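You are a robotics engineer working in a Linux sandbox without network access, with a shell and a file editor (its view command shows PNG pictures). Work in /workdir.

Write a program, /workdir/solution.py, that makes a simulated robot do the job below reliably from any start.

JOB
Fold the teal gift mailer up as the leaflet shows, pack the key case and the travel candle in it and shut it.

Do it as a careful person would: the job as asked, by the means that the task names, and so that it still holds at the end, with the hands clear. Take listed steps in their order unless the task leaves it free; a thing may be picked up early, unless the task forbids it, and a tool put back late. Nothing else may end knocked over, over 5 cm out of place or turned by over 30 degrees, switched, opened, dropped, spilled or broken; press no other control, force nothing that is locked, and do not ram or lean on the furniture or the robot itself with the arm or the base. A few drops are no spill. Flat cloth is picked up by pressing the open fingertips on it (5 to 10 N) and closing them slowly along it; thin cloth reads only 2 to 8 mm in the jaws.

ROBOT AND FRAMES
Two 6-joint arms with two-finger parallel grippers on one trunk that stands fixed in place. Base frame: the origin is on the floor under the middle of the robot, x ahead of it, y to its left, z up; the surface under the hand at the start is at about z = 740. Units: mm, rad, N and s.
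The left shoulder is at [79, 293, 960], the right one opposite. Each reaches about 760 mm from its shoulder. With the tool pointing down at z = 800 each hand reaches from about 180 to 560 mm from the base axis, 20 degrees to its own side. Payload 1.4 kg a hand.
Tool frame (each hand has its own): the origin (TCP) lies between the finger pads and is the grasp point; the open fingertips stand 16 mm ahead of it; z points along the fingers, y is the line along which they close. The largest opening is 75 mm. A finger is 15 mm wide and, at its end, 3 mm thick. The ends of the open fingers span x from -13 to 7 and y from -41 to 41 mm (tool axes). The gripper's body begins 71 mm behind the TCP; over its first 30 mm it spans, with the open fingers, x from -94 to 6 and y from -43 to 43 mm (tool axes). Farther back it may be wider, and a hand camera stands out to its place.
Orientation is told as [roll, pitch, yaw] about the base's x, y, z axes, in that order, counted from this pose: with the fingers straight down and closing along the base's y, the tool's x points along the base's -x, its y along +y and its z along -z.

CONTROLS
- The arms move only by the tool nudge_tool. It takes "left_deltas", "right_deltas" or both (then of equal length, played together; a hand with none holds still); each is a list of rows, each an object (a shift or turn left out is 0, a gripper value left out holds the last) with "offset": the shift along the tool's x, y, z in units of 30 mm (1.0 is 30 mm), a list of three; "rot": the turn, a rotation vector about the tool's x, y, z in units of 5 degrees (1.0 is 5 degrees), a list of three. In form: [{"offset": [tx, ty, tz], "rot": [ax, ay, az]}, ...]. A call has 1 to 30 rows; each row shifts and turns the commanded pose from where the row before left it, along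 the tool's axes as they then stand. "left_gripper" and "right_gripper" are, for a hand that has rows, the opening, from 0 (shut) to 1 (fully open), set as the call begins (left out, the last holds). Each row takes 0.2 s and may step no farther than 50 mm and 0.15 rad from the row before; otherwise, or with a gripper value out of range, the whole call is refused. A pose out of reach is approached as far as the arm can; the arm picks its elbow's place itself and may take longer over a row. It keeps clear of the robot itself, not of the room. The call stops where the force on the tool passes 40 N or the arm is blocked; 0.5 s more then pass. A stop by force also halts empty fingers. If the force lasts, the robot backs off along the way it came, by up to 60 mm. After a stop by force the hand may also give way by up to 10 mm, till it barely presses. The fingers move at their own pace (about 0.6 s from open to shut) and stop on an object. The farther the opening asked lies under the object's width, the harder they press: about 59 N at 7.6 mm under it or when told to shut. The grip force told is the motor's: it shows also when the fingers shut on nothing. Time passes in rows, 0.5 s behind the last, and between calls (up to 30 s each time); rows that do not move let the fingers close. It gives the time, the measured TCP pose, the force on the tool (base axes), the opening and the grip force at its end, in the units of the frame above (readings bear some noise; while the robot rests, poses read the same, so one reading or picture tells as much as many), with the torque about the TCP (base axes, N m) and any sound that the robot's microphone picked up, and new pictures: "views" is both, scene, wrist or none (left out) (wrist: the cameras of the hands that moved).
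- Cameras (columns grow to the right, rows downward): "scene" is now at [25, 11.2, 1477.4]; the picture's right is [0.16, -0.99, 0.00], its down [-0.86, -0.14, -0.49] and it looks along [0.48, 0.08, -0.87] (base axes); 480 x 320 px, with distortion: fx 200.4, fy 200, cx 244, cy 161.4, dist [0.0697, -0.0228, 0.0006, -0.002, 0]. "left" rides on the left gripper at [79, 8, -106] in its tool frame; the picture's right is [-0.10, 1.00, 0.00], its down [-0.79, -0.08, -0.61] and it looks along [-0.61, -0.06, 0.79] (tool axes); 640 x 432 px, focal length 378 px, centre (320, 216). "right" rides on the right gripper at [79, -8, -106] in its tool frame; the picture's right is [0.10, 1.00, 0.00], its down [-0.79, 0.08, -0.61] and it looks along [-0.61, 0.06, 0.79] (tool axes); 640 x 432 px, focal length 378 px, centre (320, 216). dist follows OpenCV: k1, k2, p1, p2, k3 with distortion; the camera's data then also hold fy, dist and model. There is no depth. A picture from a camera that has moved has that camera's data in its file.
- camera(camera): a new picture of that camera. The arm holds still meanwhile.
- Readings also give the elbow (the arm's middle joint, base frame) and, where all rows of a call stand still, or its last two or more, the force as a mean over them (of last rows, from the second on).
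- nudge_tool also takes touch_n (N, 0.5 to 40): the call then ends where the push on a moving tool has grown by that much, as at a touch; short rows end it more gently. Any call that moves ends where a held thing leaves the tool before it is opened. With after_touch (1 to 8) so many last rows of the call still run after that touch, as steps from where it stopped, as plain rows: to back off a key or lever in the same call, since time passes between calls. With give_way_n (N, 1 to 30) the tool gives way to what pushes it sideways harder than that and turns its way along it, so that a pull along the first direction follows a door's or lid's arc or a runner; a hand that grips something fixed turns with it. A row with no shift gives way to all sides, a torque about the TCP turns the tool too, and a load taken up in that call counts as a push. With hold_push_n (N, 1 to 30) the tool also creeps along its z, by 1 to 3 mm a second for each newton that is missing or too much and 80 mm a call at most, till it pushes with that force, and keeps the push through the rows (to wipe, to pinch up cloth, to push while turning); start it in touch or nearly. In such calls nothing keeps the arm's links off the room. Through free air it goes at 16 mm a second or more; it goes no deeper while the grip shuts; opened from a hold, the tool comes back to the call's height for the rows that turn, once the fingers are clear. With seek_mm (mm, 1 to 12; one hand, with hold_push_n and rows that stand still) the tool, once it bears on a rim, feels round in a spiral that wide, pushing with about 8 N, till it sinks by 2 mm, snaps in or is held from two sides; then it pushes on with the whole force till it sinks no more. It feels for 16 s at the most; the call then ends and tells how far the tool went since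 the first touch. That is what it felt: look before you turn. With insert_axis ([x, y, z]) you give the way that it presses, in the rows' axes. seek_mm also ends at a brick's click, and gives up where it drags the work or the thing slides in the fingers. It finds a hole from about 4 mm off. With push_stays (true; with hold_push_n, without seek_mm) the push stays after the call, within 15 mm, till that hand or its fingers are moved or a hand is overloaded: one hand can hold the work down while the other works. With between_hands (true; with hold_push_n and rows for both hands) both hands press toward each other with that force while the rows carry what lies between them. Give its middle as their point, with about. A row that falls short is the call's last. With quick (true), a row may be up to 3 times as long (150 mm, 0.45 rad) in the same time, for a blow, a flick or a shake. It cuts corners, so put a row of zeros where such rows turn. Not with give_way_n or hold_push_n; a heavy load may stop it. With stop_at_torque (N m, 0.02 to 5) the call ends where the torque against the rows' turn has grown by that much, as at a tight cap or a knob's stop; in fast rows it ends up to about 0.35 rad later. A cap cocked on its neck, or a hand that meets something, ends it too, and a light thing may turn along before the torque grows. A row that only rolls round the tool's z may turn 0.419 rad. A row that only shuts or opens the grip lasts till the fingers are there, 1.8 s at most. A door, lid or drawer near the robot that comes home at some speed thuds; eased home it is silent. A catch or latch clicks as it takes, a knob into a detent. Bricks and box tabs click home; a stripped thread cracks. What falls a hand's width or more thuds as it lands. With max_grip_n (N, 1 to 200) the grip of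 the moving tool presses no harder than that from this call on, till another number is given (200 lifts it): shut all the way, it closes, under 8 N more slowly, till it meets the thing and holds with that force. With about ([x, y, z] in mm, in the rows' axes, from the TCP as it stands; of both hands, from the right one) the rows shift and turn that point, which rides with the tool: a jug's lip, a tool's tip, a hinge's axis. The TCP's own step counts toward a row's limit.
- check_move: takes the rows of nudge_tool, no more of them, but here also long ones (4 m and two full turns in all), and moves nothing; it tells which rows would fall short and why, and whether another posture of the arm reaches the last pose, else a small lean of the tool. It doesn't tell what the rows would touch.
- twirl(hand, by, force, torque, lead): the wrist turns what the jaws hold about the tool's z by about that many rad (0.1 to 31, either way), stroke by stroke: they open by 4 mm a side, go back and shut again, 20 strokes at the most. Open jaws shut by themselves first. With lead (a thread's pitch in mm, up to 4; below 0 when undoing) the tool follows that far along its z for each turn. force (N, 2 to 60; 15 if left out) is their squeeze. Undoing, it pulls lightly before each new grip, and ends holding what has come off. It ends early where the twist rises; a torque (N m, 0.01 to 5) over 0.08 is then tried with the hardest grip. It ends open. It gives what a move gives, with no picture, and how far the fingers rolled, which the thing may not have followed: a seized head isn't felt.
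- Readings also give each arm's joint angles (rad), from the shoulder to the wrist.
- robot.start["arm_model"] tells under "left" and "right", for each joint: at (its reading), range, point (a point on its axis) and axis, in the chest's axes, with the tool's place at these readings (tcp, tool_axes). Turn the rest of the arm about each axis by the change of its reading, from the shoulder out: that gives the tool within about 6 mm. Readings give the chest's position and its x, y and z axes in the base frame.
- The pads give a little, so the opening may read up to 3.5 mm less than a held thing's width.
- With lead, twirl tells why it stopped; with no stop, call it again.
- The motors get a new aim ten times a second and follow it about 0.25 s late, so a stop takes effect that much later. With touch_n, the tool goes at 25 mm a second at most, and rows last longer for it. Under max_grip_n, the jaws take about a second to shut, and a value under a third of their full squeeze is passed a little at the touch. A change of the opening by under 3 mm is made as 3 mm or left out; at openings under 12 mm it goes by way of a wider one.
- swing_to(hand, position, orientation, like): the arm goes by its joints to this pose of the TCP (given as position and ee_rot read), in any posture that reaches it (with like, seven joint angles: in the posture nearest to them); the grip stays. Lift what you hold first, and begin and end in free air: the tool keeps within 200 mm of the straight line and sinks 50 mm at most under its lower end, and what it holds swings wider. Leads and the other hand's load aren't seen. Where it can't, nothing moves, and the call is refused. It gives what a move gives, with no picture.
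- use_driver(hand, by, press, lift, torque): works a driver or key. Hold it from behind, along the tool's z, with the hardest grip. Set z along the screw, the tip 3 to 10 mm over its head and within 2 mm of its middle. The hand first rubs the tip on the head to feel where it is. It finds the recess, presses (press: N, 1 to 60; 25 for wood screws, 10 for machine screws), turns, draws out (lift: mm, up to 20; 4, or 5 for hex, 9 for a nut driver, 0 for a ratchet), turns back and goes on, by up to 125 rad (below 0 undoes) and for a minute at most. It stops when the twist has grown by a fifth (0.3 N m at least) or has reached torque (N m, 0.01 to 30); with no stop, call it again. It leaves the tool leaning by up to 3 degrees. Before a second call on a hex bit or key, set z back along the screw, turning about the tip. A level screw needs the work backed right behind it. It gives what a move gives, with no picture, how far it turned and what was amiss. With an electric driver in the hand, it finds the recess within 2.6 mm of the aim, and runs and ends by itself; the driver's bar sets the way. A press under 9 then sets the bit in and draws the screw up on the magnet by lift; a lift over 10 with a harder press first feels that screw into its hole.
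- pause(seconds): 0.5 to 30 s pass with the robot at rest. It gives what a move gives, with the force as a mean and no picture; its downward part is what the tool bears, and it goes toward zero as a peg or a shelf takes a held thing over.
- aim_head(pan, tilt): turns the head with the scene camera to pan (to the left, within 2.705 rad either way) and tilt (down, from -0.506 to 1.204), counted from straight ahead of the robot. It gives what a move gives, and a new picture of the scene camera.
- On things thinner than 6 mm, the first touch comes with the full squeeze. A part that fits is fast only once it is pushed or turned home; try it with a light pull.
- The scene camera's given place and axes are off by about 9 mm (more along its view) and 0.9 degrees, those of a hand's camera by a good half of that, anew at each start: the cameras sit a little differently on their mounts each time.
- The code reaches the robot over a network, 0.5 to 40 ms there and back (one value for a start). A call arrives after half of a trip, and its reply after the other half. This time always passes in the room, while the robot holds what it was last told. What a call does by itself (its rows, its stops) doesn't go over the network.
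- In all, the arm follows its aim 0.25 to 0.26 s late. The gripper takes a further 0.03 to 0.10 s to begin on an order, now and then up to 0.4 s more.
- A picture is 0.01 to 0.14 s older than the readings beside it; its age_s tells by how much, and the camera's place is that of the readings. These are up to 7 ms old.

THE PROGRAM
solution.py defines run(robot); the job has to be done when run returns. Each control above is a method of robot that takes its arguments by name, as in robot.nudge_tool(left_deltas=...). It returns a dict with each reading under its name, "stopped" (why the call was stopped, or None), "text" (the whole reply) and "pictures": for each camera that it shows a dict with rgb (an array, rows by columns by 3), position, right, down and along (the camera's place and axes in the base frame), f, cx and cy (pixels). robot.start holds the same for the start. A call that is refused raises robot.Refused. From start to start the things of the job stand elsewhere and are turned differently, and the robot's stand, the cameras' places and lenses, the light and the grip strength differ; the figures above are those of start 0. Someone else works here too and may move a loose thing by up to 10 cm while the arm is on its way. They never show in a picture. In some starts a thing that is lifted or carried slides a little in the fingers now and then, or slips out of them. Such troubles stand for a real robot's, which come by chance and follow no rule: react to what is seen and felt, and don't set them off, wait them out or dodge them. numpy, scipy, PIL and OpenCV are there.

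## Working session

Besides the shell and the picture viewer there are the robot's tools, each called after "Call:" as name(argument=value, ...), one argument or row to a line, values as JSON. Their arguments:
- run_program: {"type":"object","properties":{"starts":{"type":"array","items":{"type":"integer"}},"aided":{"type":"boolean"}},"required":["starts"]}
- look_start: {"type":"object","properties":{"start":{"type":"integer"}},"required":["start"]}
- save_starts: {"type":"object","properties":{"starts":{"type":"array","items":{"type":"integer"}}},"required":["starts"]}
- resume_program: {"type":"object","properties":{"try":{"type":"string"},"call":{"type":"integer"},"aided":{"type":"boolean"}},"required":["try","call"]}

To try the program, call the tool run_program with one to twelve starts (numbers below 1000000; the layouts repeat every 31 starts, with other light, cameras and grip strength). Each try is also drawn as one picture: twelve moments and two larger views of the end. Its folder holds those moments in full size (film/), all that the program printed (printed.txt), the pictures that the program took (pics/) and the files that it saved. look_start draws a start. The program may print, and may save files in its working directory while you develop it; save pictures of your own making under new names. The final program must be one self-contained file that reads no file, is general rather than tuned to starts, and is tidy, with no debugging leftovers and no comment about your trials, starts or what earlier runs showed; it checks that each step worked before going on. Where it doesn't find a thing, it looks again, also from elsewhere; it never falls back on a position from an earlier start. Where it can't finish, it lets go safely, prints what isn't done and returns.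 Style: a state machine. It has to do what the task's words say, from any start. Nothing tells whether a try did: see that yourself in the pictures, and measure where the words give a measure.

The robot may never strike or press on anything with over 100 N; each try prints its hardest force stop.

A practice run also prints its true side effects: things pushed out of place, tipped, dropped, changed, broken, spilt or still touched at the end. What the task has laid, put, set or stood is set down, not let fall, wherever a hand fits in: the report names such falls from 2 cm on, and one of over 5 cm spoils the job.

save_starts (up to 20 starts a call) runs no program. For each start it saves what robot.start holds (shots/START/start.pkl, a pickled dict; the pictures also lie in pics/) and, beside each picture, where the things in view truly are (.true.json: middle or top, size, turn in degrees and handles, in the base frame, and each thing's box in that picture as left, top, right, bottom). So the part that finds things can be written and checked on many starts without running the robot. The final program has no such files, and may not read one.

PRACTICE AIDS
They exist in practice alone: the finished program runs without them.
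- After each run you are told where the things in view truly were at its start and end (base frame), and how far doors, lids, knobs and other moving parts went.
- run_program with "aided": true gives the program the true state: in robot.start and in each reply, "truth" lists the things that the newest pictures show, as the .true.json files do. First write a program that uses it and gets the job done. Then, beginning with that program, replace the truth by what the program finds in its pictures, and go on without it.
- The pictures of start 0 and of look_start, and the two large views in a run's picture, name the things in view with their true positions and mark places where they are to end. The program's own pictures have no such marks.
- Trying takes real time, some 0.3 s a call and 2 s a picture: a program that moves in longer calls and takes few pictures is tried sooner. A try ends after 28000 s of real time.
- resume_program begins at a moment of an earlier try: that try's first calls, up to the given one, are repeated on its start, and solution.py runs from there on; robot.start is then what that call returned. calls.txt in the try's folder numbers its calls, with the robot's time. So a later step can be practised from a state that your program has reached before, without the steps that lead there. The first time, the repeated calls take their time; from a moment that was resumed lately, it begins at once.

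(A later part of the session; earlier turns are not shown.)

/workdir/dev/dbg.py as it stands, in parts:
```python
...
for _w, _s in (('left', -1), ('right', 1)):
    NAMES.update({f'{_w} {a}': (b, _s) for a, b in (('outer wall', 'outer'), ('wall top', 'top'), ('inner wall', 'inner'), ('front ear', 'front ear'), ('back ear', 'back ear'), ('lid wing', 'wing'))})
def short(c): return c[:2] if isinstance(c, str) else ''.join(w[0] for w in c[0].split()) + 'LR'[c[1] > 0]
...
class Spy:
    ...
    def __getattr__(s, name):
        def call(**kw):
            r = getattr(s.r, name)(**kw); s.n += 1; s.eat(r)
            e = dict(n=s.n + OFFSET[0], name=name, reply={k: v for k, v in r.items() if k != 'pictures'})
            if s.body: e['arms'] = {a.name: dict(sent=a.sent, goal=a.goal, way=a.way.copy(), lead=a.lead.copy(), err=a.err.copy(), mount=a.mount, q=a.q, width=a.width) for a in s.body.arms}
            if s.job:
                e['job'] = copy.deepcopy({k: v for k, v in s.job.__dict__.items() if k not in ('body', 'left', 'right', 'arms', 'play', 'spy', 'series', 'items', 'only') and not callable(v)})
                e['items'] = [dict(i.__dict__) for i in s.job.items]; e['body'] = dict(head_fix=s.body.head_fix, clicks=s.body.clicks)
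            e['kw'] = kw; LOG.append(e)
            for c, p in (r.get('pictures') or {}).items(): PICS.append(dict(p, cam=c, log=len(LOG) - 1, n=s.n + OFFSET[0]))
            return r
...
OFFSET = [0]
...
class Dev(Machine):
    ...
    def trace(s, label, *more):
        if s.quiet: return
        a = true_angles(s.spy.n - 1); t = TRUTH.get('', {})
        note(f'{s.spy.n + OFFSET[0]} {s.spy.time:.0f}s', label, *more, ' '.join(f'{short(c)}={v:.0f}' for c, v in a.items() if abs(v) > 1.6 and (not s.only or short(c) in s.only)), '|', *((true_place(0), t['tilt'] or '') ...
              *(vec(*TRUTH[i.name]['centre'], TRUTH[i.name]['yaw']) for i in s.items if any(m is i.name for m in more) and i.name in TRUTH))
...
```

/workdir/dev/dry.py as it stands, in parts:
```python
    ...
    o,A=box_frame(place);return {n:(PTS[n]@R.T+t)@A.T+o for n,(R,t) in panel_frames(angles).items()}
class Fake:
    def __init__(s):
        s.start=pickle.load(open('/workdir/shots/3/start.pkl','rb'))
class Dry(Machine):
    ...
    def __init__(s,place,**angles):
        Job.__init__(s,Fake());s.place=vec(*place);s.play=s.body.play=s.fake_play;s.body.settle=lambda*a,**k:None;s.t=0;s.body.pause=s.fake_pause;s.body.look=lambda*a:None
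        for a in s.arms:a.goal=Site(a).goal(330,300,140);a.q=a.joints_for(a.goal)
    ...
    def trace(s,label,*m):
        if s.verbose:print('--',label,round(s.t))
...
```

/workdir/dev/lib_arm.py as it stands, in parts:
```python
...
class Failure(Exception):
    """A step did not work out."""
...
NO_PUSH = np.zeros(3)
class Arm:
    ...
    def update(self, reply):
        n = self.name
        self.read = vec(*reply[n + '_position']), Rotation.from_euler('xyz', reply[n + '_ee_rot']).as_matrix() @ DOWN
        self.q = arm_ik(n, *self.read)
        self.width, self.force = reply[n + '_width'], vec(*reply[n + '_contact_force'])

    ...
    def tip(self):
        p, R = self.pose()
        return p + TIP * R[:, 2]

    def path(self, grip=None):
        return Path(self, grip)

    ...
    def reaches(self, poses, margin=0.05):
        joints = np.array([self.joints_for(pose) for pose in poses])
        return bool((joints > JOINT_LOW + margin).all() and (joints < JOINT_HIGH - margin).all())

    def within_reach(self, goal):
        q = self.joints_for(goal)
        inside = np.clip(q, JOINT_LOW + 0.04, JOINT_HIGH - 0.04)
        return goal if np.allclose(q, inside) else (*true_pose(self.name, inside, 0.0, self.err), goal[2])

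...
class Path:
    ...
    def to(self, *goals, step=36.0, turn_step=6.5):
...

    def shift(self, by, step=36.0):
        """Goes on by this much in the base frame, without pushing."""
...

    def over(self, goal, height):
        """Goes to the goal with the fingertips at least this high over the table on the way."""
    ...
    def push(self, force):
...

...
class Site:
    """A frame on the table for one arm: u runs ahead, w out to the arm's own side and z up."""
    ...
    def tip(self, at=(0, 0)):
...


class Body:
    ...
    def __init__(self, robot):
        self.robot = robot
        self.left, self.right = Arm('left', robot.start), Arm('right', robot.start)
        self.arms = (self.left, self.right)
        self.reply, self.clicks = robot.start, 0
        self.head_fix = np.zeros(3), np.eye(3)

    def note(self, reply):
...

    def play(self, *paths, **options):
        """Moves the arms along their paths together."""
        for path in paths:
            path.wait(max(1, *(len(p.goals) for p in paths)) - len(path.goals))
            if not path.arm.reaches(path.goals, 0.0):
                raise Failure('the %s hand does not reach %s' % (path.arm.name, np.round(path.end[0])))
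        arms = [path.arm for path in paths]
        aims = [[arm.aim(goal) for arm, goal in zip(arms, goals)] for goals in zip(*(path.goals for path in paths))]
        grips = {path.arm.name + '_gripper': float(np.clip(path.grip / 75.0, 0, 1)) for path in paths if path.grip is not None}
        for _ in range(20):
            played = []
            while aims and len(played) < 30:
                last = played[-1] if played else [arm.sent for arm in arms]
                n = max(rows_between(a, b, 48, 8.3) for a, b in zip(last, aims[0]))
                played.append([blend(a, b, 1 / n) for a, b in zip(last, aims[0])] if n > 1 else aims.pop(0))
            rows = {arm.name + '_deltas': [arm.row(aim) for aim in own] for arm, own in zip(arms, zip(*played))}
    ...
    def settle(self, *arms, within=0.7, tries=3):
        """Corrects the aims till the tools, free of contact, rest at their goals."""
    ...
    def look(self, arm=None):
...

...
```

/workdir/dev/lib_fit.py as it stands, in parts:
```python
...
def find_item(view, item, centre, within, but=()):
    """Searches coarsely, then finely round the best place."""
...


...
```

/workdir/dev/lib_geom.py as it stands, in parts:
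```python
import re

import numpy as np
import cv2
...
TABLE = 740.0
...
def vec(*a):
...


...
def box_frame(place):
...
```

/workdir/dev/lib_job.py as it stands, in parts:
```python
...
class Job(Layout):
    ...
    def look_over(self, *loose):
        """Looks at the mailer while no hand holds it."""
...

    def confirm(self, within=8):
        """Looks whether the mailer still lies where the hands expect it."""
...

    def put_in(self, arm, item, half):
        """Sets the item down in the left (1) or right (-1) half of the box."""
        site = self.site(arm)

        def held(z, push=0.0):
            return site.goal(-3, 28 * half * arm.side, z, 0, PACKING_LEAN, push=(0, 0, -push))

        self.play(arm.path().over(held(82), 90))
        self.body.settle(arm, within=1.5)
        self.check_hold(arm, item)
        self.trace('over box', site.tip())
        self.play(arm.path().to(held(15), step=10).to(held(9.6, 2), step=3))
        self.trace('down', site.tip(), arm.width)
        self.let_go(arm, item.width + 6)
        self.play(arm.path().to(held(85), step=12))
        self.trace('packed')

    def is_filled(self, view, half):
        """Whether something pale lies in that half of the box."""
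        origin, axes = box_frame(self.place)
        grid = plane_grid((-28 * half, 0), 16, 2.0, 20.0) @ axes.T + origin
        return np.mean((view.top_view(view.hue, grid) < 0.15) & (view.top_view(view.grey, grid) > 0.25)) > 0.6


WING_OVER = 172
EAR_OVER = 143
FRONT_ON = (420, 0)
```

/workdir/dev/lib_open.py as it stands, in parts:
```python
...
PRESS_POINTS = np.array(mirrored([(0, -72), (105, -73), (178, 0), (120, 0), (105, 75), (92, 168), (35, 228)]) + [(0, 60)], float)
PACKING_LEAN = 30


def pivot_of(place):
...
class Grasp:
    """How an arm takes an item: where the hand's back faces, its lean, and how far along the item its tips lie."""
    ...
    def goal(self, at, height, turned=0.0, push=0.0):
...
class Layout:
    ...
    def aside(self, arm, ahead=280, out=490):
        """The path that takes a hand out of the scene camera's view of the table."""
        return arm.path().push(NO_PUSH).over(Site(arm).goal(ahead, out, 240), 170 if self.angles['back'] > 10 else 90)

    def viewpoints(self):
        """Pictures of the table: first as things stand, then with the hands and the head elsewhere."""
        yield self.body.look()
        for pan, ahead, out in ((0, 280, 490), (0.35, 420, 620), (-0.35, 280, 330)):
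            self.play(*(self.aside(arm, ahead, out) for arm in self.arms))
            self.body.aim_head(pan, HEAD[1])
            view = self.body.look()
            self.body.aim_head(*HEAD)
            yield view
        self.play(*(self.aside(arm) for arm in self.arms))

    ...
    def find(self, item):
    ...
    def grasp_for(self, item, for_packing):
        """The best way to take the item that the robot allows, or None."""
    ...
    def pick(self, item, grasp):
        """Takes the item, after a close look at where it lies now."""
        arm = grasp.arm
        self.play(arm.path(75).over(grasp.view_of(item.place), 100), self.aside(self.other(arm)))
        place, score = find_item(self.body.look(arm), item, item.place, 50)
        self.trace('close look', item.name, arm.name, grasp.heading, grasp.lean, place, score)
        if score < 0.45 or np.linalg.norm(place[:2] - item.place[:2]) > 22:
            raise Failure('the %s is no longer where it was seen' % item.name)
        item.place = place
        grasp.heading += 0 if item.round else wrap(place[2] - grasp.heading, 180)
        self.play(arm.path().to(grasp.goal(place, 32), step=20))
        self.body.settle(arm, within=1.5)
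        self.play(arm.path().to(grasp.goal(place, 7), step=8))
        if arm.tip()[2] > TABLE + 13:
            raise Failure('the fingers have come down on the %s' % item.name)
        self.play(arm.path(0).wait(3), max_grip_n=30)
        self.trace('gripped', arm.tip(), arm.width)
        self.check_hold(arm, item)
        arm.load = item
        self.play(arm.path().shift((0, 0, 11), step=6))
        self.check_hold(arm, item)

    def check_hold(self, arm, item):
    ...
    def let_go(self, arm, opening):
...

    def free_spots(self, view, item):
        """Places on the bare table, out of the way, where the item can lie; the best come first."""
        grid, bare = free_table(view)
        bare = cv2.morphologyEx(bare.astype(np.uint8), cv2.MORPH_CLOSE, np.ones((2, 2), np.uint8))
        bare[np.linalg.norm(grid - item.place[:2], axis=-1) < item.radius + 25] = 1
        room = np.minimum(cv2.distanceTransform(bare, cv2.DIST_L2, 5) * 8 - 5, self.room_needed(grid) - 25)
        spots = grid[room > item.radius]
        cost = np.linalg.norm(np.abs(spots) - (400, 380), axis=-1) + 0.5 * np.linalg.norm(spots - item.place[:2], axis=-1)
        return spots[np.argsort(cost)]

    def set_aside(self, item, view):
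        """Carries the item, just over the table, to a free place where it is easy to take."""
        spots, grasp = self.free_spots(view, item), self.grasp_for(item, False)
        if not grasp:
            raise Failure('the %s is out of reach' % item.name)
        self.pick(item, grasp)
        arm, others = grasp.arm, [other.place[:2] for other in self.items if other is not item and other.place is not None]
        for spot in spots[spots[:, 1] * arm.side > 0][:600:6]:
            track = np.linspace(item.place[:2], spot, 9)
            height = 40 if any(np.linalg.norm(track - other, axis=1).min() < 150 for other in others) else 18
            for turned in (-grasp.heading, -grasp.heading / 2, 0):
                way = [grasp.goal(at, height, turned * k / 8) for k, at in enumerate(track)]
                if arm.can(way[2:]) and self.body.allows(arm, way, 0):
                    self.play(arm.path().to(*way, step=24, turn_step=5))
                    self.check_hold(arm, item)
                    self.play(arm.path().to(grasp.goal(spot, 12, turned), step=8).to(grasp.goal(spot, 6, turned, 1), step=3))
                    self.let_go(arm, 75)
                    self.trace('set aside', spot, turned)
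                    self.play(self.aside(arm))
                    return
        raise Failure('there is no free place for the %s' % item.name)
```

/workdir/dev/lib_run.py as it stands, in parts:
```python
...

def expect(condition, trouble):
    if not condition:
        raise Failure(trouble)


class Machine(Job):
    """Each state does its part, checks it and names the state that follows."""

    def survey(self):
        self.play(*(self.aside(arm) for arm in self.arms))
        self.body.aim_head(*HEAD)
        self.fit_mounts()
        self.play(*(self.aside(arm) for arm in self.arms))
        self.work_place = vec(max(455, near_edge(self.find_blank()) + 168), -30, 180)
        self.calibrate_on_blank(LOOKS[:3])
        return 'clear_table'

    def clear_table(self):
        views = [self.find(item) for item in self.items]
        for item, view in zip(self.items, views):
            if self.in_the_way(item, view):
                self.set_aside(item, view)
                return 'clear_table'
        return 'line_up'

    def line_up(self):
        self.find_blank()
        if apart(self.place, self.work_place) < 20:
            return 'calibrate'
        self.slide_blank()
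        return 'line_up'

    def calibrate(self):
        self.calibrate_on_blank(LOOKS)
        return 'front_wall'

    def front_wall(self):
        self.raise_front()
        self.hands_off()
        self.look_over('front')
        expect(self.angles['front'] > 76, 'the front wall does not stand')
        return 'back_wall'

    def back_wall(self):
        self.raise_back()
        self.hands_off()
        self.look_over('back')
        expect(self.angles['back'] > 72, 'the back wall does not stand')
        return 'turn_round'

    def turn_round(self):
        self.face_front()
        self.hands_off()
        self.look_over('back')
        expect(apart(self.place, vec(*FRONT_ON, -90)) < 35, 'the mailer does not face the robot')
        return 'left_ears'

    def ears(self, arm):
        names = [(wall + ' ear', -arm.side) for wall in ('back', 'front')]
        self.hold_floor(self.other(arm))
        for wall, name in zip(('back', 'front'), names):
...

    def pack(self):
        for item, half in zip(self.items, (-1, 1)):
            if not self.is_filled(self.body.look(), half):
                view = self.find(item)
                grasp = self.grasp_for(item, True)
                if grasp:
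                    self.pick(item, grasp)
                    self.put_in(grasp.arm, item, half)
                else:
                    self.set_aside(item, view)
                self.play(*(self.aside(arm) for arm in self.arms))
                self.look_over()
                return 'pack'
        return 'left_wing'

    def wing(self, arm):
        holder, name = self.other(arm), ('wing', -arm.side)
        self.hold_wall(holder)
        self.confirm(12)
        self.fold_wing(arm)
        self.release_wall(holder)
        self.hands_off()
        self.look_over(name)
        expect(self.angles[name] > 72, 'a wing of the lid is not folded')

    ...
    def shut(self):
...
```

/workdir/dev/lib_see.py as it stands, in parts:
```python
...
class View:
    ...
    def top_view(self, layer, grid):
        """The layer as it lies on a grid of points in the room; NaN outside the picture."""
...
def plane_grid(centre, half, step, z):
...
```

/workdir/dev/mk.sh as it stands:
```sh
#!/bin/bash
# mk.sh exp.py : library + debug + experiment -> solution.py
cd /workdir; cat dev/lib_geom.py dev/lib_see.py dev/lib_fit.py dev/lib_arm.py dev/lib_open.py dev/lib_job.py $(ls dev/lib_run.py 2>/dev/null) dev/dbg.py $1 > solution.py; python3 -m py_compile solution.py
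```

View /workdir/runs/071_start14/film.png

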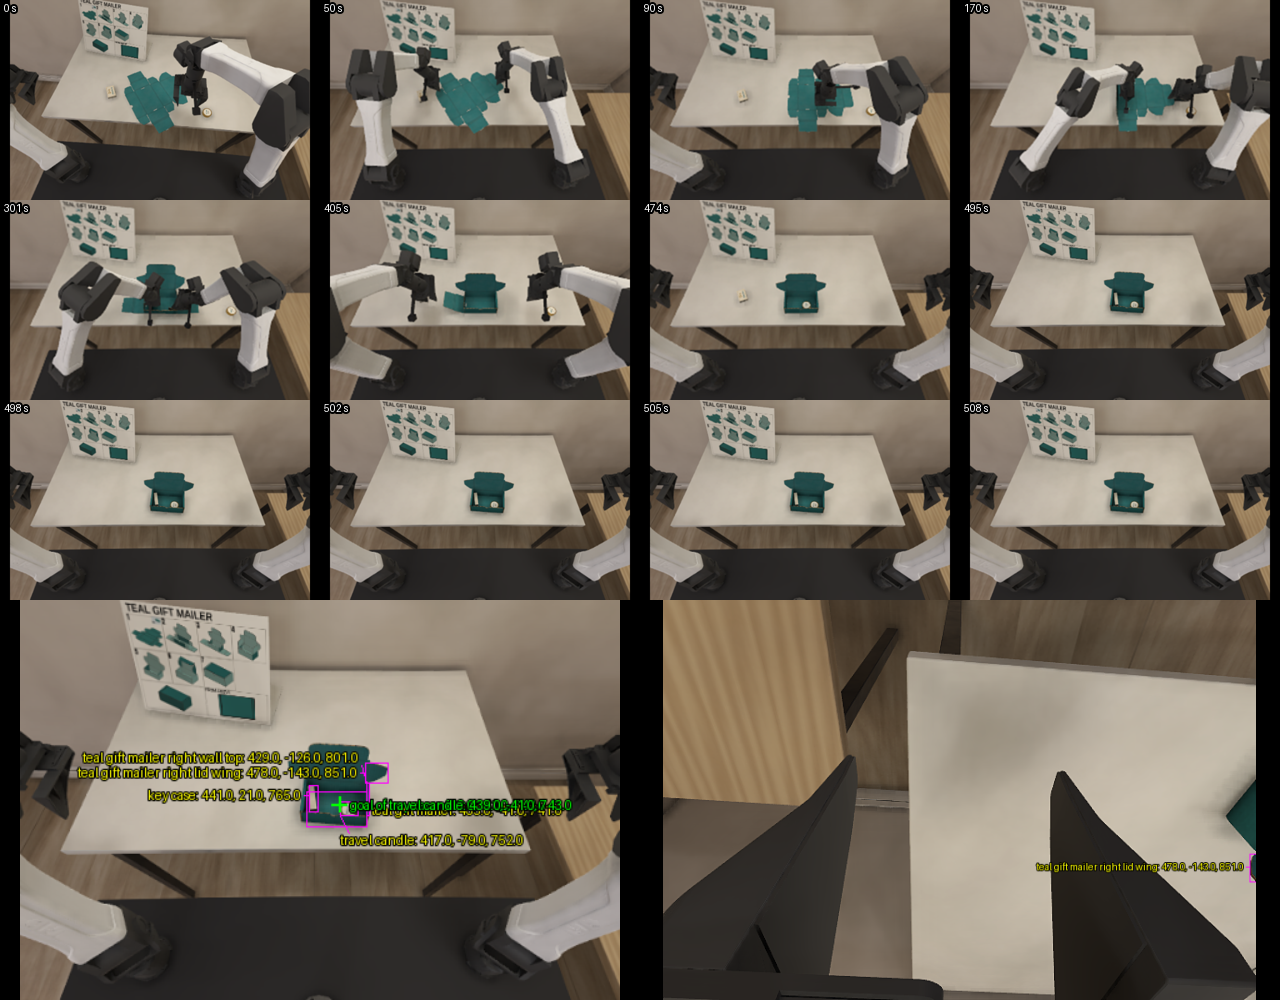

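```bash
cd /workdir; cp dev/lib_job.py dev/old/lib_job_071.py; python3 - <<'E'
p='dev/lib_job.py';s=open(p).read()
a=s.index("    def put_in(self");b=s.index("WING_OVER = 172")
s=s[:a]+'''    def put_in(self, arm, item, half):
        """Carries the item low over the table to the box's side, and sets it down in its left (1) or right (-1) half."""
        site = self.site(arm)

        def held(z, w=28 * half * arm.side, push=0.0):
            return site.goal(-3, w, z, 0, PACKING_LEAN, push=(0, 0, -push))

        self.play(arm.path().over(held(CARRY_HEIGHT, 190), CARRY_HEIGHT))
        self.check_hold(arm, item)
        self.confirm()
        self.play(arm.path().to(held(80, 150), held(82), step=28))
        self.body.settle(arm, within=1.5)
        self.check_hold(arm, item)
        self.trace('over box', site.tip())
        self.play(arm.path().to(held(15), step=10).to(held(9.6, push=2), step=3))
        self.trace('down', site.tip(), arm.width)
        self.check_hold(arm, item)
        if site.tip()[2] > 24:
            self.play(arm.path().to(held(85), step=12).to(held(85, 190)))
            raise Failure('the %s does not go down into the box' % item.name)
        self.let_go(arm, item.width + 6)
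        self.play(arm.path().to(held(85), step=12).to(held(90, 150)))
        self.trace('packed')

    def filled_area(self):
        """How many square mm of something pale are to be seen in the box."""
        view, (origin, axes) = self.body.look(), box_frame(self.place)
        grid = plane_grid((0, 0), 72, 2.0, 20.0)[22:-13] @ axes.T + origin
        return 4 * np.sum((view.top_view(view.hue, grid) < 0.15) & (view.top_view(view.grey, grid) > 0.25))


'''+s[b:]
open(p,'w').write(s)

p='dev/lib_open.py';s=open(p).read()
s=s.replace("PACKING_LEAN = 30\n","PACKING_LEAN = 30\nCARRY_HEIGHT = 35\n")
s=s.replace("((0, 280, 490), (0.35, 420, 620), (-0.35, 280, 330))","((0, 280, 490), (0.35, 380, 570), (-0.35, 280, 330))")
s=s.replace('''        self.body.settle(arm, within=1.5)
        self.play(arm.path().to(grasp.goal(place, 7), step=8))
''','''        self.body.settle(arm, within=1.5)
        still, score = find_item(self.body.look(arm), item, place, 20)
        self.trace('last look', item.name, still, score)
        self.play(arm.path().to(grasp.goal(place, 7), step=8))
''')
s=s.replace('''        arm.load = item
        self.play(arm.path().shift((0, 0, 11), step=6))
''','''        arm.load = item, arm.goal
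        self.play(arm.path().shift((0, 0, 11), step=6))
''')
s=s.replace('''    def free_spots(self''','''    def put_back(self, arm):
        """Sets what the hand still holds down where it was taken."""
        (item, taken), arm.load = arm.load, None
        if abs(arm.width - item.width) < 6:
            self.play(arm.path().over((taken[0] + (0, 0, 12), *taken[1:]), CARRY_HEIGHT).to(taken, step=4))
            self.let_go(arm, 75)

    def free_spots(self''')
s=s.replace("height = 40 if any(","height = CARRY_HEIGHT if any(")
open(p,'w').write(s)

p='dev/lib_arm.py';s=open(p).read()
s=s.replace("""        self.reply, self.clicks = robot.start, 0
""","""        self.reply, self.clicks, self.moved_last = robot.start, 0, ()
""")
s=s.replace("""        arms = [path.arm for path in paths]
        aims""","""        arms = self.moved_last = [path.arm for path in paths]
        aims""")
open(p,'w').write(s)

p='dev/lib_run.py';s=open(p).read()
a=s.index("    def pack(self");b=s.index("    def wing(self")
s=s[:a]+'''    def pack(self):
        area = self.filled_area()
        self.trace('filled', area)
        if area > self.filled + 700:
            self.filled, self.packed = area, self.packed + 1
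        if self.packed == len(self.items):
            return 'left_wing'
        item = self.items[self.packed]
        view = self.find(item)
        grasp = self.grasp_for(item, True)
        if grasp:
            self.pick(item, grasp)
            self.put_in(grasp.arm, item, (-1, 1)[self.packed])
        else:
            self.set_aside(item, view)
        self.play(*(self.aside(arm) for arm in self.arms))
        self.look_over()
        return 'pack'

'''+s[b:]
s=s.replace('''    """Each state does its part, checks it and names the state that follows."""
''','''    """Each state does its part, checks it and names the state that follows."""

    def __init__(self, robot):
        super().__init__(robot)
        self.mishaps = (Failure, robot.Refused)
        self.packed, self.filled = 0, 0.0

    def run(self, state='survey'):
        visits, failed = Counter(), False
        while state != 'done':
            visits[state] += 1
            if visits[state] > STATES[state].visits:
                print('Not done:', '; '.join(STATES[name].work for name in list(STATES)[list(STATES).index(state):]))
                return
            try:
                self.trace('==', state)
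                if failed and STATES[state].loose is not None:
                    self.look_over(*STATES[state].loose)
                state, failed = getattr(self, state)(), False
            except self.mishaps as trouble:
                print('%s: %s' % (STATES[state].work, trouble))
                self.trace('FAIL', trouble)
                failed = True
                self.let_all_go()
        print('The mailer is folded, packed and shut.')

    def attempt(self, action, *args):
        """Whether the action goes through."""
        try:
            action(*args)
        except self.mishaps as trouble:
            self.trace('attempt', trouble)
            return False
        return True

    def let_all_go(self):
        """After a mishap: sets down what is carried and takes the hands away, the one that holds the mailer last."""
        for arm in sorted(self.arms, key=lambda arm: arm not in self.body.moved_last):
            if arm.load:
                self.attempt(self.put_back, arm)
            if arm.tip()[2] < TABLE + 225:
                self.attempt(self.let_go, arm, arm.width + 16 * (arm.width > 1))
                back = vec(0, 0, 15) - 60 * arm.goal[1][:, 2]
                any(self.attempt(self.play, arm.path().shift(by, step=12)) for by in (back, (0, 0, 60)))
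        for arm in self.arms:
            any(self.attempt(self.play, self.aside(arm, *at)) and self.attempt(self.body.renew_aim, arm) for at in ((280, 490), (360, 420)))
''')
s=s.replace('''def expect(condition''','''State = namedtuple('State', 'work visits loose')
STATES = {      # what a state does, how often it may be entered, and which creases may have moved when it has failed
    'survey': State('finding the blank', 4, None),
    'clear_table': State('moving the items out of the way', 9, None),
    'line_up': State('laying the blank straight', 18, None),
    'calibrate': State('measuring the blank', 4, None),
    'front_wall': State('raising the front wall', 4, ['front']),
    'back_wall': State('raising the back wall', 4, ['back']),
    'turn_round': State('turning the mailer', 3, ['back']),
    'left_ears': State('folding in the left ears', 3, ['back', ('back ear', -1), ('front ear', -1)]),
    'right_ears': State('folding in the right ears', 3, ['back', ('back ear', 1), ('front ear', 1)]),
    'right_wall': State('rolling in the right wall', 4, ['back', ('outer', 1), ('inner', 1)]),
    'left_wall': State('rolling in the left wall', 4, ['back', ('outer', -1), ('inner', -1)]),
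    'pack': State('packing the candle and the key case', 12, []),
    'left_wing': State("folding the lid's left wing", 3, [('wing', -1)]),
    'right_wing': State("folding the lid's right wing", 3, [('wing', 1)]),
    'tuck_flap': State('folding the tuck flap', 3, ['lid', 'tuck']),
    'shut': State('shutting the lid', 4, ['lid', 'tuck'])}


def expect(condition''')
open(p,'w').write(s)
p='dev/lib_geom.py';s=open(p).read()
s=s.replace("import re\n","import re\nfrom collections import Counter, namedtuple\n",1)
open(p,'w').write(s)
p='dev/dry.py';s=open(p).read()
s=s.replace("class Fake:\n","class Fake:\n    class Refused(Exception):pass\n").replace("Job.__init__(s,Fake())","Machine.__init__(s,Fake())")
open(p,'w').write(s)
p='dev/dbg.py';s=open(p).read()
s=s.replace("'items', 'only')","'items', 'only', 'mishaps')")
s=s.replace("        note(f'{s.spy.n + OFFSET[0]} {s.spy.time:.0f}s'","        if label in ('==', 'FAIL', 'attempt'): return note(label, s.spy.n + OFFSET[0], *more)\n        note(f'{s.spy.n + OFFSET[0]} {s.spy.time:.0f}s'")
open(p,'w').write(s)
E
cat > dev/x.py <<'E'
def experiment(j):
    j.run()
E
dev/mk.sh dev/x.py
cat > /tmp/h3.py <<'E'
exec(open('/workdir/dev/dry.py').read())
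j=Dry((424,0,-90));j.angles.update({'front':89,'back':89})
for s in(1,-1):j.angles.update({('front ear',s):89,('back ear',s):89,('outer',s):90,('top',s):80,('inner',s):100})
j.check_hold=lambda*a:None
print([a.reaches([Site(a).goal(380,570,240)],0.1) for a in j.arms],[a.reaches([Site(a).goal(360,420,240)],0.1) for a in j.arms])
it=j.items[1];j.left.width=44
j.left.goal=Grasp(j.left,22,30,-7).goal(vec(483,330),18);j.right.goal=Site(j.right).goal(280,490,240)
j.put_in(j.left,it,1);j.play(j.aside(j.left))
j.left.goal=Grasp(j.left,22,30,-7).goal(vec(483,330),18)
j.put_in(j.left,j.items[0],-1);j.play(j.aside(j.left))
E
python3 /tmp/h3.py
```

```text
[False, False] [False, False]
   n=5 L
   n=8 L tu:rail 5@4
-- over box 4
   n=9 L fr:fing 7@8 li:rail 4@7 tu:rail 5@0 tL:fing 7@8 iL:fing 7@8 wL:rail 4@8
-- down 6
   n=3 L fr:fing 7@0 li:rail 4@0 tL:fing 4@0 iL:fing 4@0 feL:fing 8@0 wL:rail 4@0
   n=11 L li:rail 4@0 tu:rail 5@5 tL:rail 6@0 iL:rail 6@0 wL:rail 4@1
-- packed 10
   n=11 L JOINT4 0.14@10
   n=5 L
   n=10 L tu:rail 5@5
-- over box 16
   n=9 L fr:fing 7@8 li:rail 4@7 tu:rail 5@0 tR:fing 4@8 iR:fing 4@8 feR:fing 8@8 wR:rail 4@8
-- down 19
   n=3 L fr:fing 7@0 li:rail 4@0 oR:fing 7@0 tR:fing 2@0 iR:fing 2@0 feR:rail 6@0 wR:rail 4@0
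   n=12 L li:rail 4@0 tu:rail 5@5 tR:rail 6@0 iR:rail 6@0 wR:rail 4@1
-- packed 23
   n=11 L JOINT4 0.14@10
```

```bash
cd /workdir; python3 - <<'E'
p='dev/lib_job.py';s=open(p).read()
s=s.replace('''            return site.goal(-3, w, z, 0, PACKING_LEAN, push=(0, 0, -push))
''','''            return site.goal(-3 if z < 75 else -22, w, z, 0, PACKING_LEAN, push=(0, 0, -push))
''')
s=s.replace("self.play(arm.path().to(held(80, 150), held(82), step=28))","self.play(arm.path().to(held(82, 160), held(82), held(74), step=28))")
s=s.replace("self.play(arm.path().to(held(85), step=12).to(held(85, 190)))","self.play(arm.path().to(held(74), step=12).to(held(85), held(85, 190)))")
s=s.replace("self.play(arm.path().to(held(85), step=12).to(held(90, 150)))","self.play(arm.path().to(held(70), step=12).to(held(85), held(90, 150)))")
open(p,'w').write(s)
p='dev/lib_open.py';s=open(p).read()
s=s.replace("return arm.path().push(NO_PUSH).over(Site(arm).goal(ahead, out, 240), 170 if self.angles['back'] > 10 else 90)",
"goal = arm.within_reach(Site(arm).goal(ahead, out, 240))\n        return arm.path().push(NO_PUSH).over(goal, 170 if self.angles['back'] > 10 else 90)")
open(p,'w').write(s)
E
python3 /tmp/h3.py; dev/mk.sh dev/x.py
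```

```text
[False, False] [False, False]
   n=5 L
   n=9 L tu:rail 4@8
-- over box 4
   n=8 L fr:fing 7@7 li:rail 4@6 tu:rail 5@0 tL:fing 7@7 iL:fing 7@7 wL:rail 4@7
-- down 6
   n=3 L fr:fing 7@0 li:rail 4@0 tL:fing 4@0 iL:fing 4@0 feL:fing 8@0 wL:rail 4@0
   n=11 L li:rail 4@0 tu:rail 4@4 tL:rail 6@0 iL:rail 6@0 wL:rail 4@2
-- packed 10
   n=11 L JOINT4 0.14@10
   n=5 L
   n=11 L tu:rail 4@10
-- over box 17
   n=8 L fr:fing 7@7 li:rail 4@6 tu:rail 5@0 tR:fing 4@7 iR:fing 4@7 feR:fing 8@7 wR:rail 4@7
-- down 19
   n=3 L fr:fing 7@0 li:rail 4@0 oR:fing 7@0 tR:fing 2@0 iR:fing 2@0 feR:rail 6@0 wR:rail 4@0
   n=12 L li:rail 4@0 tu:rail 4@4 tR:rail 6@0 iR:rail 6@0 wR:rail 4@2
-- packed 23
   n=11 L JOINT4 0.14@10
```

Call:
run_program(
  starts=[2,4,6,9,10,12],
  aided=true,
)

```text
start 2: the program ran to its end; ended at 703 s after 358 calls; force stops 0; side effects: none; picture: runs/072_start2/film.png
truly, at the start (base frame, mm): teal gift mailer middle [344.0, 55.0, 741.0], turned -110.0 degrees; key case middle [373.0, 431.0, 748.0], turned 99.0 degrees; teal gift mailer inside top [348.0, 54.0, 743.0], turned -110.0 degrees; travel candle middle [273.0, -262.0, 749.0], turned -85.0 degrees; teal gift mailer right wall top middle [292.0, -86.0, 741.0], turned to -0.0 degrees (shut 90.0, open 0.0); teal gift mailer right outer wall middle [304.0, -55.0, 741.0], turned to -0.0 degrees (shut 90.0, open 0.0); teal gift mailer right inner wall middle [281.0, -116.0, 741.0], turned to -0.0 degrees (shut 90.0, open 0.0); teal gift mailer right back ear middle [382.0, -73.0, 741.0], turned to 0.0 degrees (shut 90.0, open 0.0); teal gift mailer right front ear middle [233.0, -18.0, 741.0], turned to -0.0 degrees (shut 90.0, open 0.0); teal gift mailer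 right lid wing middle [461.0, -93.0, 741.0], turned to 0.0 degrees (shut 90.0, open 0.0); teal gift mailer back wall middle [421.0, 27.0, 741.0], turned to -0.0 degrees (shut 90.0, open 0.0); teal gift mailer left front ear middle [307.0, 184.0, 741.0], turned to -0.0 degrees (shut 90.0, open 0.0); teal gift mailer front wall middle [269.0, 83.0, 741.0], turned to 0.0 degrees (shut 90.0, open 0.0); teal gift mailer lid middle [495.0, 0.0, 741.0], turned to -0.0 degrees (shut 90.0, open 0.0); teal gift mailer left outer wall middle [385.0, 166.0, 741.0], turned to -0.0 degrees (shut 90.0, open 0.0); teal gift mailer left wall top middle [397.0, 197.0, 741.0], turned to -0.0 degrees (shut 90.0, open 0.0)
truly, at the end (base frame, mm): teal gift mailer middle [410.0, -16.0, 741.0], turned -90.0 degrees; key case middle [404.0, 16.0, 751.0], turned 1.0 degrees; teal gift mailer inside top [414.0, -16.0, 743.0], turned -90.0 degrees; travel candle middle [395.0, -46.0, 752.0], turned -115.0 degrees
truly, parts that move: teal gift mailer right wall top turns from 90 (shut) to 0 (open) degrees: -0 at the start, -0 to 93.5 on the way, 79.3 at the end; teal gift mailer right outer wall turns from 90 (shut) to 0 (open) degrees: -0 at the start, -0 to 90.5 on the way, 89.6 at the end; teal gift mailer right inner wall turns from 90 (shut) to 0 (open) degrees: -0 at the start, -0 to 109 on the way, 99.9 at the end; teal gift mailer right back ear turns from 90 (shut) to 0 (open) degrees: 0 at the start, -4.5 to 148.5 on the way, 89.5 at the end; teal gift mailer right front ear turns from 90 (shut) to 0 (open) degrees: -0 at the start, -7.1 to 150.5 on the way, 89.5 at the end; teal gift mailer right lid wing turns from 90 (shut) to 0 (open) degrees: 0 at the start, -0.3 to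 172 on the way, 96.4 at the end; teal gift mailer back wall turns from 90 (shut) to 0 (open) degrees: -0 at the start, -0 to 137.8 on the way, 90.2 at the end; teal gift mailer left front ear turns from 90 (shut) to 0 (open) degrees: -0 at the start, -7.1 to 156.3 on the way, 89.4 at the end
folding the tuck flap: the tuck flap is not folded
folding the tuck flap: the right hand does not reach [485.  17. 888.]
folding the tuck flap: the tuck flap is not folded
Not done: folding the tuck flap; shutting the lid

start 4: the program ran to its end; ended at 243 s after 141 calls; force stops 0; side effects: none; picture: runs/072_start4/film.png
truly, at the start (base frame, mm): teal gift mailer middle [466.0, -114.0, 741.0], turned -114.0 degrees; key case middle [356.0, 83.0, 748.0], turned 35.0 degrees; teal gift mailer inside top [470.0, -116.0, 743.0], turned -114.0 degrees; travel candle middle [307.0, -342.0, 749.0], turned -115.0 degrees; teal gift mailer right inner wall middle [392.0, -281.0, 741.0], turned to -0.0 degrees (shut 90.0, open 0.0); teal gift mailer right wall top middle [405.0, -252.0, 741.0], turned to -0.0 degrees (shut 90.0, open 0.0); teal gift mailer right outer wall middle [418.0, -222.0, 741.0], turned to -0.0 degrees (shut 90.0, open 0.0); teal gift mailer right front ear middle [350.0, -180.0, 741.0], turned to -0.0 degrees (shut 90.0, open 0.0); teal gift mailer right back ear middle [495.0, -245.0, 741.0], turned to 0.0 degrees (shut 90.0, open 0.0); teal gift mailer right lid wing middle [573.0, -269.0, 741.0], turned to 0.0 degrees (shut 90.0, open 0.0); teal gift mailer front wall middle [392.0, -81.0, 741.0], turned to 0.0 degrees (shut 90.0, open 0.0); teal gift mailer back wall middle [540.0, -147.0, 741.0], turned to -0.0 degrees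 (shut 90.0, open 0.0); teal gift mailer lid middle [613.0, -179.0, 741.0], turned to -0.0 degrees (shut 90.0, open 0.0); teal gift mailer left front ear middle [437.0, 16.0, 741.0], turned to -0.0 degrees (shut 90.0, open 0.0); teal gift mailer left outer wall middle [514.0, -6.0, 741.0], turned to -0.0 degrees (shut 90.0, open 0.0); teal gift mailer tuck flap middle [682.0, -210.0, 741.0], turned to -0.0 degrees (shut 90.0, open 0.0)
truly, at the end (base frame, mm): teal gift mailer middle [431.0, -17.0, 762.0], turned 180.0 degrees; key case middle [395.0, 375.0, 748.0], turned -1.0 degrees; teal gift mailer inside top [431.0, -22.0, 762.0], turned 180.0 degrees; travel candle middle [383.0, -384.0, 749.0], turned -95.0 degrees; teal gift mailer tuck flap middle [430.0, -249.0, 742.0], turned to 1.3 degrees (shut 90.0, open 0.0); teal gift mailer right lid wing middle [332.0, -173.0, 742.0], turned to 0.3 degrees (shut 90.0, open 0.0); teal gift mailer lid middle [430.0, -174.0, 742.0], turned to 0.4 degrees (shut 90.0, open 0.0)
truly, parts that move: teal gift mailer right inner wall turns from 90 (shut) to 0 (open) degrees: -0 at the start, -0 to 0.1 on the way, 0.1 at the end; teal gift mailer right wall top turns from 90 (shut) to 0 (open) degrees: -0 at the start, -0.1 to -0 on the way, -0.1 at the end; teal gift mailer right outer wall turns from 90 (shut) to 0 (open) degrees: -0 at the start, -0 to 0.2 on the way, 0 at the end; teal gift mailer right front ear turns from 90 (shut) to 0 (open) degrees: -0 at the start, -9.7 to -0 on the way, -0.9 at the end; teal gift mailer right back ear turns from 90 (shut) to 0 (open) degrees: 0 at the start, 0 to 0.1 on the way, 0.1 at the end; teal gift mailer right lid wing turns from 90 (shut) to 0 (open) degrees: 0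 at the start, 0 to 0.3 on the way, 0.3 at the end; teal gift mailer front wall turns from 90 (shut) to 0 (open) degrees: 0 at the start, 0 to 139.5 on the way, 82.8 at the end; teal gift mailer back wall turns from 90 (shut) to 0 (open) degrees: -0 at the start, -0 to 25.5 on the way, 22.4 at the end
laying the blank straight: the left hand does not reach [320. 400. 995.]
raising the back wall: left hand out of reach, approached as far as the arm can: row 2 (row 2: the arm would meet the robot's body; short by 4.0 mm and 0.017 rad)
raising the back wall: the right hand does not reach [ 406. -288.  784.]
raising the back wall: the right hand does not reach [ 406. -288.  784.]
raising the back wall: the right hand does not reach [ 406. -288.  784.]
Not done: raising the back wall; turning the mailer; folding in the left ears; folding in the right ears; rolling in the right wall; rolling in the left wall; packing the candle and the key case; folding the lid's left wing; folding the lid's right wing; folding the tuck flap; shutting the lid

start 6: the program ran to its end; ended at 756 s after 388 calls; force stops 0; side effects: none; picture: runs/072_start6/film.png
truly, at the start (base frame, mm): teal gift mailer middle [460.0, 110.0, 741.0], turned -117.0 degrees; key case middle [345.0, 346.0, 748.0], turned 177.0 degrees; teal gift mailer inside top [464.0, 108.0, 743.0], turned -117.0 degrees; travel candle middle [593.0, -232.0, 749.0], turned -9.0 degrees; teal gift mailer front wall middle [389.0, 147.0, 741.0], turned to 0.0 degrees (shut 90.0, open 0.0); teal gift mailer right front ear middle [340.0, 51.0, 741.0], turned to -0.0 degrees (shut 90.0, open 0.0); teal gift mailer left front ear middle [439.0, 242.0, 741.0], turned to -0.0 degrees (shut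 90.0, open 0.0); teal gift mailer right outer wall middle [406.0, 5.0, 741.0], turned to -0.0 degrees (shut 90.0, open 0.0); teal gift mailer right wall top middle [391.0, -24.0, 741.0], turned to -0.0 degrees (shut 90.0, open 0.0); teal gift mailer left outer wall middle [514.0, 215.0, 741.0], turned to -0.0 degrees (shut 90.0, open 0.0); teal gift mailer right inner wall middle [376.0, -53.0, 741.0], turned to -0.0 degrees (shut 90.0, open 0.0); teal gift mailer left wall top middle [529.0, 244.0, 741.0], turned to -0.0 degrees (shut 90.0, open 0.0); teal gift mailer back wall middle [532.0, 73.0, 741.0], turned to -0.0 degrees (shut 90.0, open 0.0); teal gift mailer left inner wall middle [544.0, 272.0, 741.0], turned to -0.0 degrees (shut 90.0, open 0.0); teal gift mailer right back ear middle [482.0, -22.0, 741.0], turned to 0.0 degrees (shut 90.0, open 0.0); teal gift mailer left back ear middle [580.0, 169.0, 741.0], turned to 0.0 degrees (shut 90.0, open 0.0)
truly, at the end (base frame, mm): key case middle [387.0, 3.0, 751.0], turned 178.0 degrees; teal gift mailer right wall top middle [389.0, -115.0, 801.0], turned to 79.7 degrees (shut 90.0, open 0.0)
truly, parts that move: teal gift mailer front wall turns from 90 (shut) to 0 (open) degrees: 0 at the start, 0 to 139.2 on the way, 89.2 at the end; teal gift mailer right front ear turns from 90 (shut) to 0 (open) degrees: -0 at the start, -9.2 to 148.5 on the way, 89.5 at the end; teal gift mailer left front ear turns from 90 (shut) to 0 (open) degrees: -0 at the start, -9.2 to 150.5 on the way, 89.4 at the end; teal gift mailer right outer wall turns from 90 (shut) to 0 (open) degrees: -0 at the start, -0 to 90.4 on the way, 89.6 at the end; teal gift mailer right wall top turns from 90 (shut) to 0 (open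) degrees: -0 at the start, -0.2 to 95.6 on the way, 79.7 at the end; teal gift mailer left outer wall turns from 90 (shut) to 0 (open) degrees: -0 at the start, -0 to 90.4 on the way, 89.6 at the end; teal gift mailer right inner wall turns from 90 (shut) to 0 (open) degrees: -0 at the start, -0 to 109 on the way, 99.5 at the end; teal gift mailer left wall top turns from 90 (shut) to 0 (open) degrees: -0 at the start, -0 to 99.3 on the way, 78.9 at the end
folding the tuck flap: the tuck flap is not folded
folding the tuck flap: the tuck flap is not folded
The mailer is folded, packed and shut.

start 9: the program ran to its end; ended at 757 s after 381 calls; force stops 0; side effects: none; picture: runs/072_start9/film.png
truly, at the start (base frame, mm): teal gift mailer middle [386.0, -30.0, 741.0], turned 12.0 degrees; key case middle [453.0, 357.0, 748.0], turned -55.0 degrees; teal gift mailer inside top [385.0, -26.0, 743.0], turned 12.0 degrees; travel candle middle [487.0, -233.0, 749.0], turned -130.0 degrees; teal gift mailer lid middle [354.0, 127.0, 741.0], turned to -0.0 degrees (shut 90.0, open 0.0); teal gift mailer left lid wing middle [257.0, 107.0, 741.0], turned to 0.0 degrees (shut 90.0, open 0.0); teal gift mailer tuck flap middle [338.0, 201.0, 741.0], turned to -0.0 degrees (shut 90.0, open 0.0); teal gift mailer back wall middle [370.0, 50.0, 741.0], turned to -0.0 degrees (shut 90.0, open 0.0); teal gift mailer left back ear middle [265.0, 26.0, 741.0], turned to 0.0 degrees (shut 90.0, open 0.0); teal gift mailer right lid wing middle [450.0, 147.0, 741.0], turned to 0.0 degrees (shut 90.0, open 0.0); teal gift mailer right back ear middle [475.0, 70.0, 741.0], turned to 0.0 degrees (shut 90.0, open 0.0); teal gift mailer left outer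 wall middle [271.0, -54.0, 741.0], turned to -0.0 degrees (shut 90.0, open 0.0); teal gift mailer left wall top middle [238.0, -61.0, 741.0], turned to -0.0 degrees (shut 90.0, open 0.0); teal gift mailer left inner wall middle [207.0, -67.0, 741.0], turned to -0.0 degrees (shut 90.0, open 0.0); teal gift mailer right outer wall middle [502.0, -6.0, 741.0], turned to -0.0 degrees (shut 90.0, open 0.0); teal gift mailer front wall middle [402.0, -109.0, 741.0], turned to 0.0 degrees (shut 90.0, open 0.0)
truly, at the end (base frame, mm): teal gift mailer middle [395.0, -24.0, 741.0], turned -90.0 degrees; key case middle [389.0, 7.0, 751.0], turned 0.0 degrees; teal gift mailer inside top [399.0, -24.0, 743.0], turned -90.0 degrees; travel candle middle [385.0, -47.0, 752.0], turned -131.0 degrees
truly, parts that move: teal gift mailer lid turns from 90 (shut) to 0 (open) degrees: -0 at the start, -10.2 to 13.6 on the way, 1.2 at the end; teal gift mailer left lid wing turns from 90 (shut) to 0 (open) degrees: 0 at the start, -0.7 to 171.7 on the way, 95.6 at the end; teal gift mailer tuck flap turns from 90 (shut) to 0 (open) degrees: -0 at the start, -0 to 105.2 on the way, 61.7 at the end; teal gift mailer back wall turns from 90 (shut) to 0 (open) degrees: -0 at the start, -0 to 137.5 on the way, 90.6 at the end; teal gift mailer left back ear turns from 90 (shut) to 0 (open) degrees: 0 at the start, -1.1 to 141.3 on the way, 89.5 at the end; teal gift mailer right lid wing turns from 90 (shut) to 0 (open) degrees: 0 at the start, -1 to 171 on the way, 95.7 at the end; teal gift mailer right back ear turns from 90 (shut) to 0 (open) degrees: 0 at the start, -4.2 to 145.6 on the way, 89.5 at the end; teal gift mailer left outer wall turns from 90 (shut) to 0 (open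) degrees: -0 at the start, -0 to 90.4 on the way, 89.6 at the end
folding the tuck flap: the tuck flap is not folded
folding the tuck flap: the tuck flap is not folded
folding the tuck flap: the tuck flap is not folded
Not done: folding the tuck flap; shutting the lid

start 10: the program ran to its end; ended at 769 s after 394 calls; force stops 0; side effects: none; picture: runs/072_start10/film.png
truly, at the start (base frame, mm): teal gift mailer middle [403.0, -59.0, 741.0], turned 1.0 degrees; key case middle [526.0, 300.0, 748.0], turned 78.0 degrees; teal gift mailer inside top [403.0, -55.0, 743.0], turned 1.0 degrees; travel candle middle [443.0, -235.0, 749.0], turned 97.0 degrees; teal gift mailer left lid wing middle [301.0, 100.0, 741.0], turned to 0.0 degrees (shut 90.0, open 0.0); teal gift mailer lid middle [400.0, 102.0, 741.0], turned to -0.0 degrees (shut 90.0, open 0.0); teal gift mailer tuck flap middle [398.0, 177.0, 741.0], turned to -0.0 degrees (shut 90.0, open 0.0); teal gift mailer left back ear middle [294.0, 19.0, 741.0], turned to 0.0 degrees (shut 90.0, open 0.0); teal gift mailer back wall middle [401.0, 22.0, 741.0], turned to -0.0 degrees (shut 90.0, open 0.0); teal gift mailer right lid wing middle [498.0, 104.0, 741.0], turned to 0.0 degrees (shut 90.0, open 0.0); teal gift mailer left outer wall middle [285.0, -61.0, 741.0], turned to -0.0 degrees (shut 90.0, open 0.0); teal gift mailer left wall top middle [252.0, -62.0, 741.0], turned to -0.0 degrees (shut 90.0, open 0.0); teal gift mailer left inner wall middle [220.0, -62.0, 741.0], turned to -0.0 degrees (shut 90.0, open 0.0); teal gift mailer right back ear middle [509.0, 23.0, 741.0], turned to 0.0 degrees (shut 90.0, open 0.0); teal gift mailer left front ear middle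 [297.0, -140.0, 741.0], turned to -0.0 degrees (shut 90.0, open 0.0); teal gift mailer right outer wall middle [521.0, -57.0, 741.0], turned to -0.0 degrees (shut 90.0, open 0.0)
truly, at the end (base frame, mm): teal gift mailer middle [471.0, 86.0, 741.0], turned -89.0 degrees; key case middle [472.0, 115.0, 751.0], turned 0.0 degrees; teal gift mailer inside top [475.0, 86.0, 743.0], turned -89.0 degrees; travel candle middle [456.0, 60.0, 752.0], turned 94.0 degrees; teal gift mailer left wall top middle [469.0, 171.0, 801.0], turned to 80.9 degrees (shut 90.0, open 0.0); teal gift mailer left lid wing middle [499.0, 161.0, 851.0], turned to 96.4 degrees (shut 90.0, open 0.0); teal gift mailer left inner wall middle [469.0, 167.0, 773.0], turned to 98.4 degrees (shut 90.0, open 0.0)
truly, parts that move: teal gift mailer left lid wing turns from 90 (shut) to 0 (open) degrees: 0 at the start, -0.5 to 172 on the way, 96.4 at the end; teal gift mailer lid turns from 90 (shut) to 0 (open) degrees: -0 at the start, -8.4 to 13.7 on the way, 0.2 at the end; teal gift mailer tuck flap turns from 90 (shut) to 0 (open) degrees: -0 at the start, -0 to 106.2 on the way, 60.8 at the end; teal gift mailer left back ear turns from 90 (shut) to 0 (open) degrees: 0 at the start, -1.2 to 144.4 on the way, 89.5 at the end; teal gift mailer back wall turns from 90 (shut) to 0 (open) degrees: -0 at the start, -0 to 137.6 on the way, 90.2 at the end; teal gift mailer right lid wing turns from 90 (shut) to 0 (open) degrees: 0 at the start, -0.1 to 169.8 on the way, 94.6 at the end; teal gift mailer left outer wall turns from 90 (shut) to 0 (open) degrees: -0 at the start, -0 to 90.4 on the way, 89.6 at the end; teal gift mailer left wall top turns from 90 (shut) to 0 (open) degrees: -0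 at the start, -0.1 to 99.3 on the way, 80.9 at the end
packing the candle and the key case: the key case does not go down into the box
folding the tuck flap: the tuck flap is not folded
folding the tuck flap: the tuck flap is not folded
folding the tuck flap: the right hand does not reach [483.  17. 886.]
Not done: folding the tuck flap; shutting the lid

start 12: the program ran to its end; ended at 75 s after 79 calls; force stops 0; side effects: none; picture: runs/072_start12/film.png
truly, at the start (base frame, mm): teal gift mailer middle [438.0, -76.0, 741.0], turned 140.0 degrees; key case middle [527.0, 141.0, 748.0], turned -52.0 degrees; teal gift mailer inside top [435.0, -79.0, 743.0], turned 140.0 degrees; travel candle middle [552.0, -301.0, 749.0], turned 105.0 degrees; teal gift mailer tuck flap middle [285.0, -256.0, 741.0], turned to -0.0 degrees (shut 90.0, open 0.0); teal gift mailer left lid wing middle [409.0, -262.0, 741.0], turned to 0.0 degrees (shut 90.0, open 0.0); teal gift mailer lid middle [334.0, -198.0, 741.0], turned to -0.0 degrees (shut 90.0, open 0.0); teal gift mailer left back ear middle [468.0, -206.0, 741.0], turned to 0.0 degrees (shut 90.0, open 0.0)
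truly, at the end (base frame, mm): teal gift mailer middle [438.0, -76.0, 741.0], turned 140.0 degrees; key case middle [527.0, 141.0, 748.0], turned -52.0 degrees; teal gift mailer inside top [435.0, -79.0, 743.0], turned 140.0 degrees; travel candle middle [552.0, -301.0, 749.0], turned 105.0 degrees; teal gift mailer tuck flap middle [285.0, -256.0, 741.0], turned to -0.0 degrees (shut 90.0, open 0.0); teal gift mailer left lid wing middle [409.0, -262.0, 741.0], turned to 0.0 degrees (shut 90.0, open 0.0); teal gift mailer lid middle [334.0, -198.0, 741.0], turned to -0.0 degrees (shut 90.0, open 0.0); teal gift mailer left back ear middle [468.0, -206.0, 741.0], turned to 0.0 degrees (shut 90.0, open 0.0); teal gift mailer right lid wing middle [259.0, -135.0, 741.0], turned to 0.0 degrees (shut 90.0, open 0.0); teal gift mailer back wall middle [385.0, -138.0, 741.0], turned to -0.0 degrees (shut 90.0, open 0.0)
truly, parts that move: teal gift mailer tuck flap turns from 90 (shut) to 0 (open) degrees: -0 at the start, -0 to -0 on the way, -0 at the end; teal gift mailer left lid wing turns from 90 (shut) to 0 (open) degrees: 0 at the start, 0 to 0 on the way, 0 at the end; teal gift mailer lid turns from 90 (shut) to 0 (open) degrees: -0 at the start, -0 to -0 on the way, -0 at the end; teal gift mailer left back ear turns from 90 (shut) to 0 (open) degrees: 0 at the start, 0 to 0 on the way, 0 at the end; teal gift mailer right lid wing turns from 90 (shut) to 0 (open) degrees: 0 at the start, 0 to 0 on the way, 0 at the end; teal gift mailer back wall turns from 90 (shut) to 0 (open) degrees: -0 at the start, -0 to -0 on the way, -0 at the end; teal gift mailer left outer wall turns from 90 (shut) to 0 (open) degrees: -0 at the start, -0 to -0 on the way, -0 at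 the end; teal gift mailer left wall top turns from 90 (shut) to 0 (open) degrees: -0 at the start, -0 to -0 on the way, -0 at the end
finding the blank: the flat blank is not to be seen
finding the blank: the flat blank is not to be seen
finding the blank: the flat blank is not to be seen
finding the blank: the flat blank is not to be seen
Not done: finding the blank; moving the items out of the way; laying the blank straight; measuring the blank; raising the front wall; raising the back wall; turning the mailer; folding in the left ears; folding in the right ears; rolling in the right wall; rolling in the left wall; packing the candle and the key case; folding the lid's left wing; folding the lid's right wing; folding the tuck flap; shutting the lid
```

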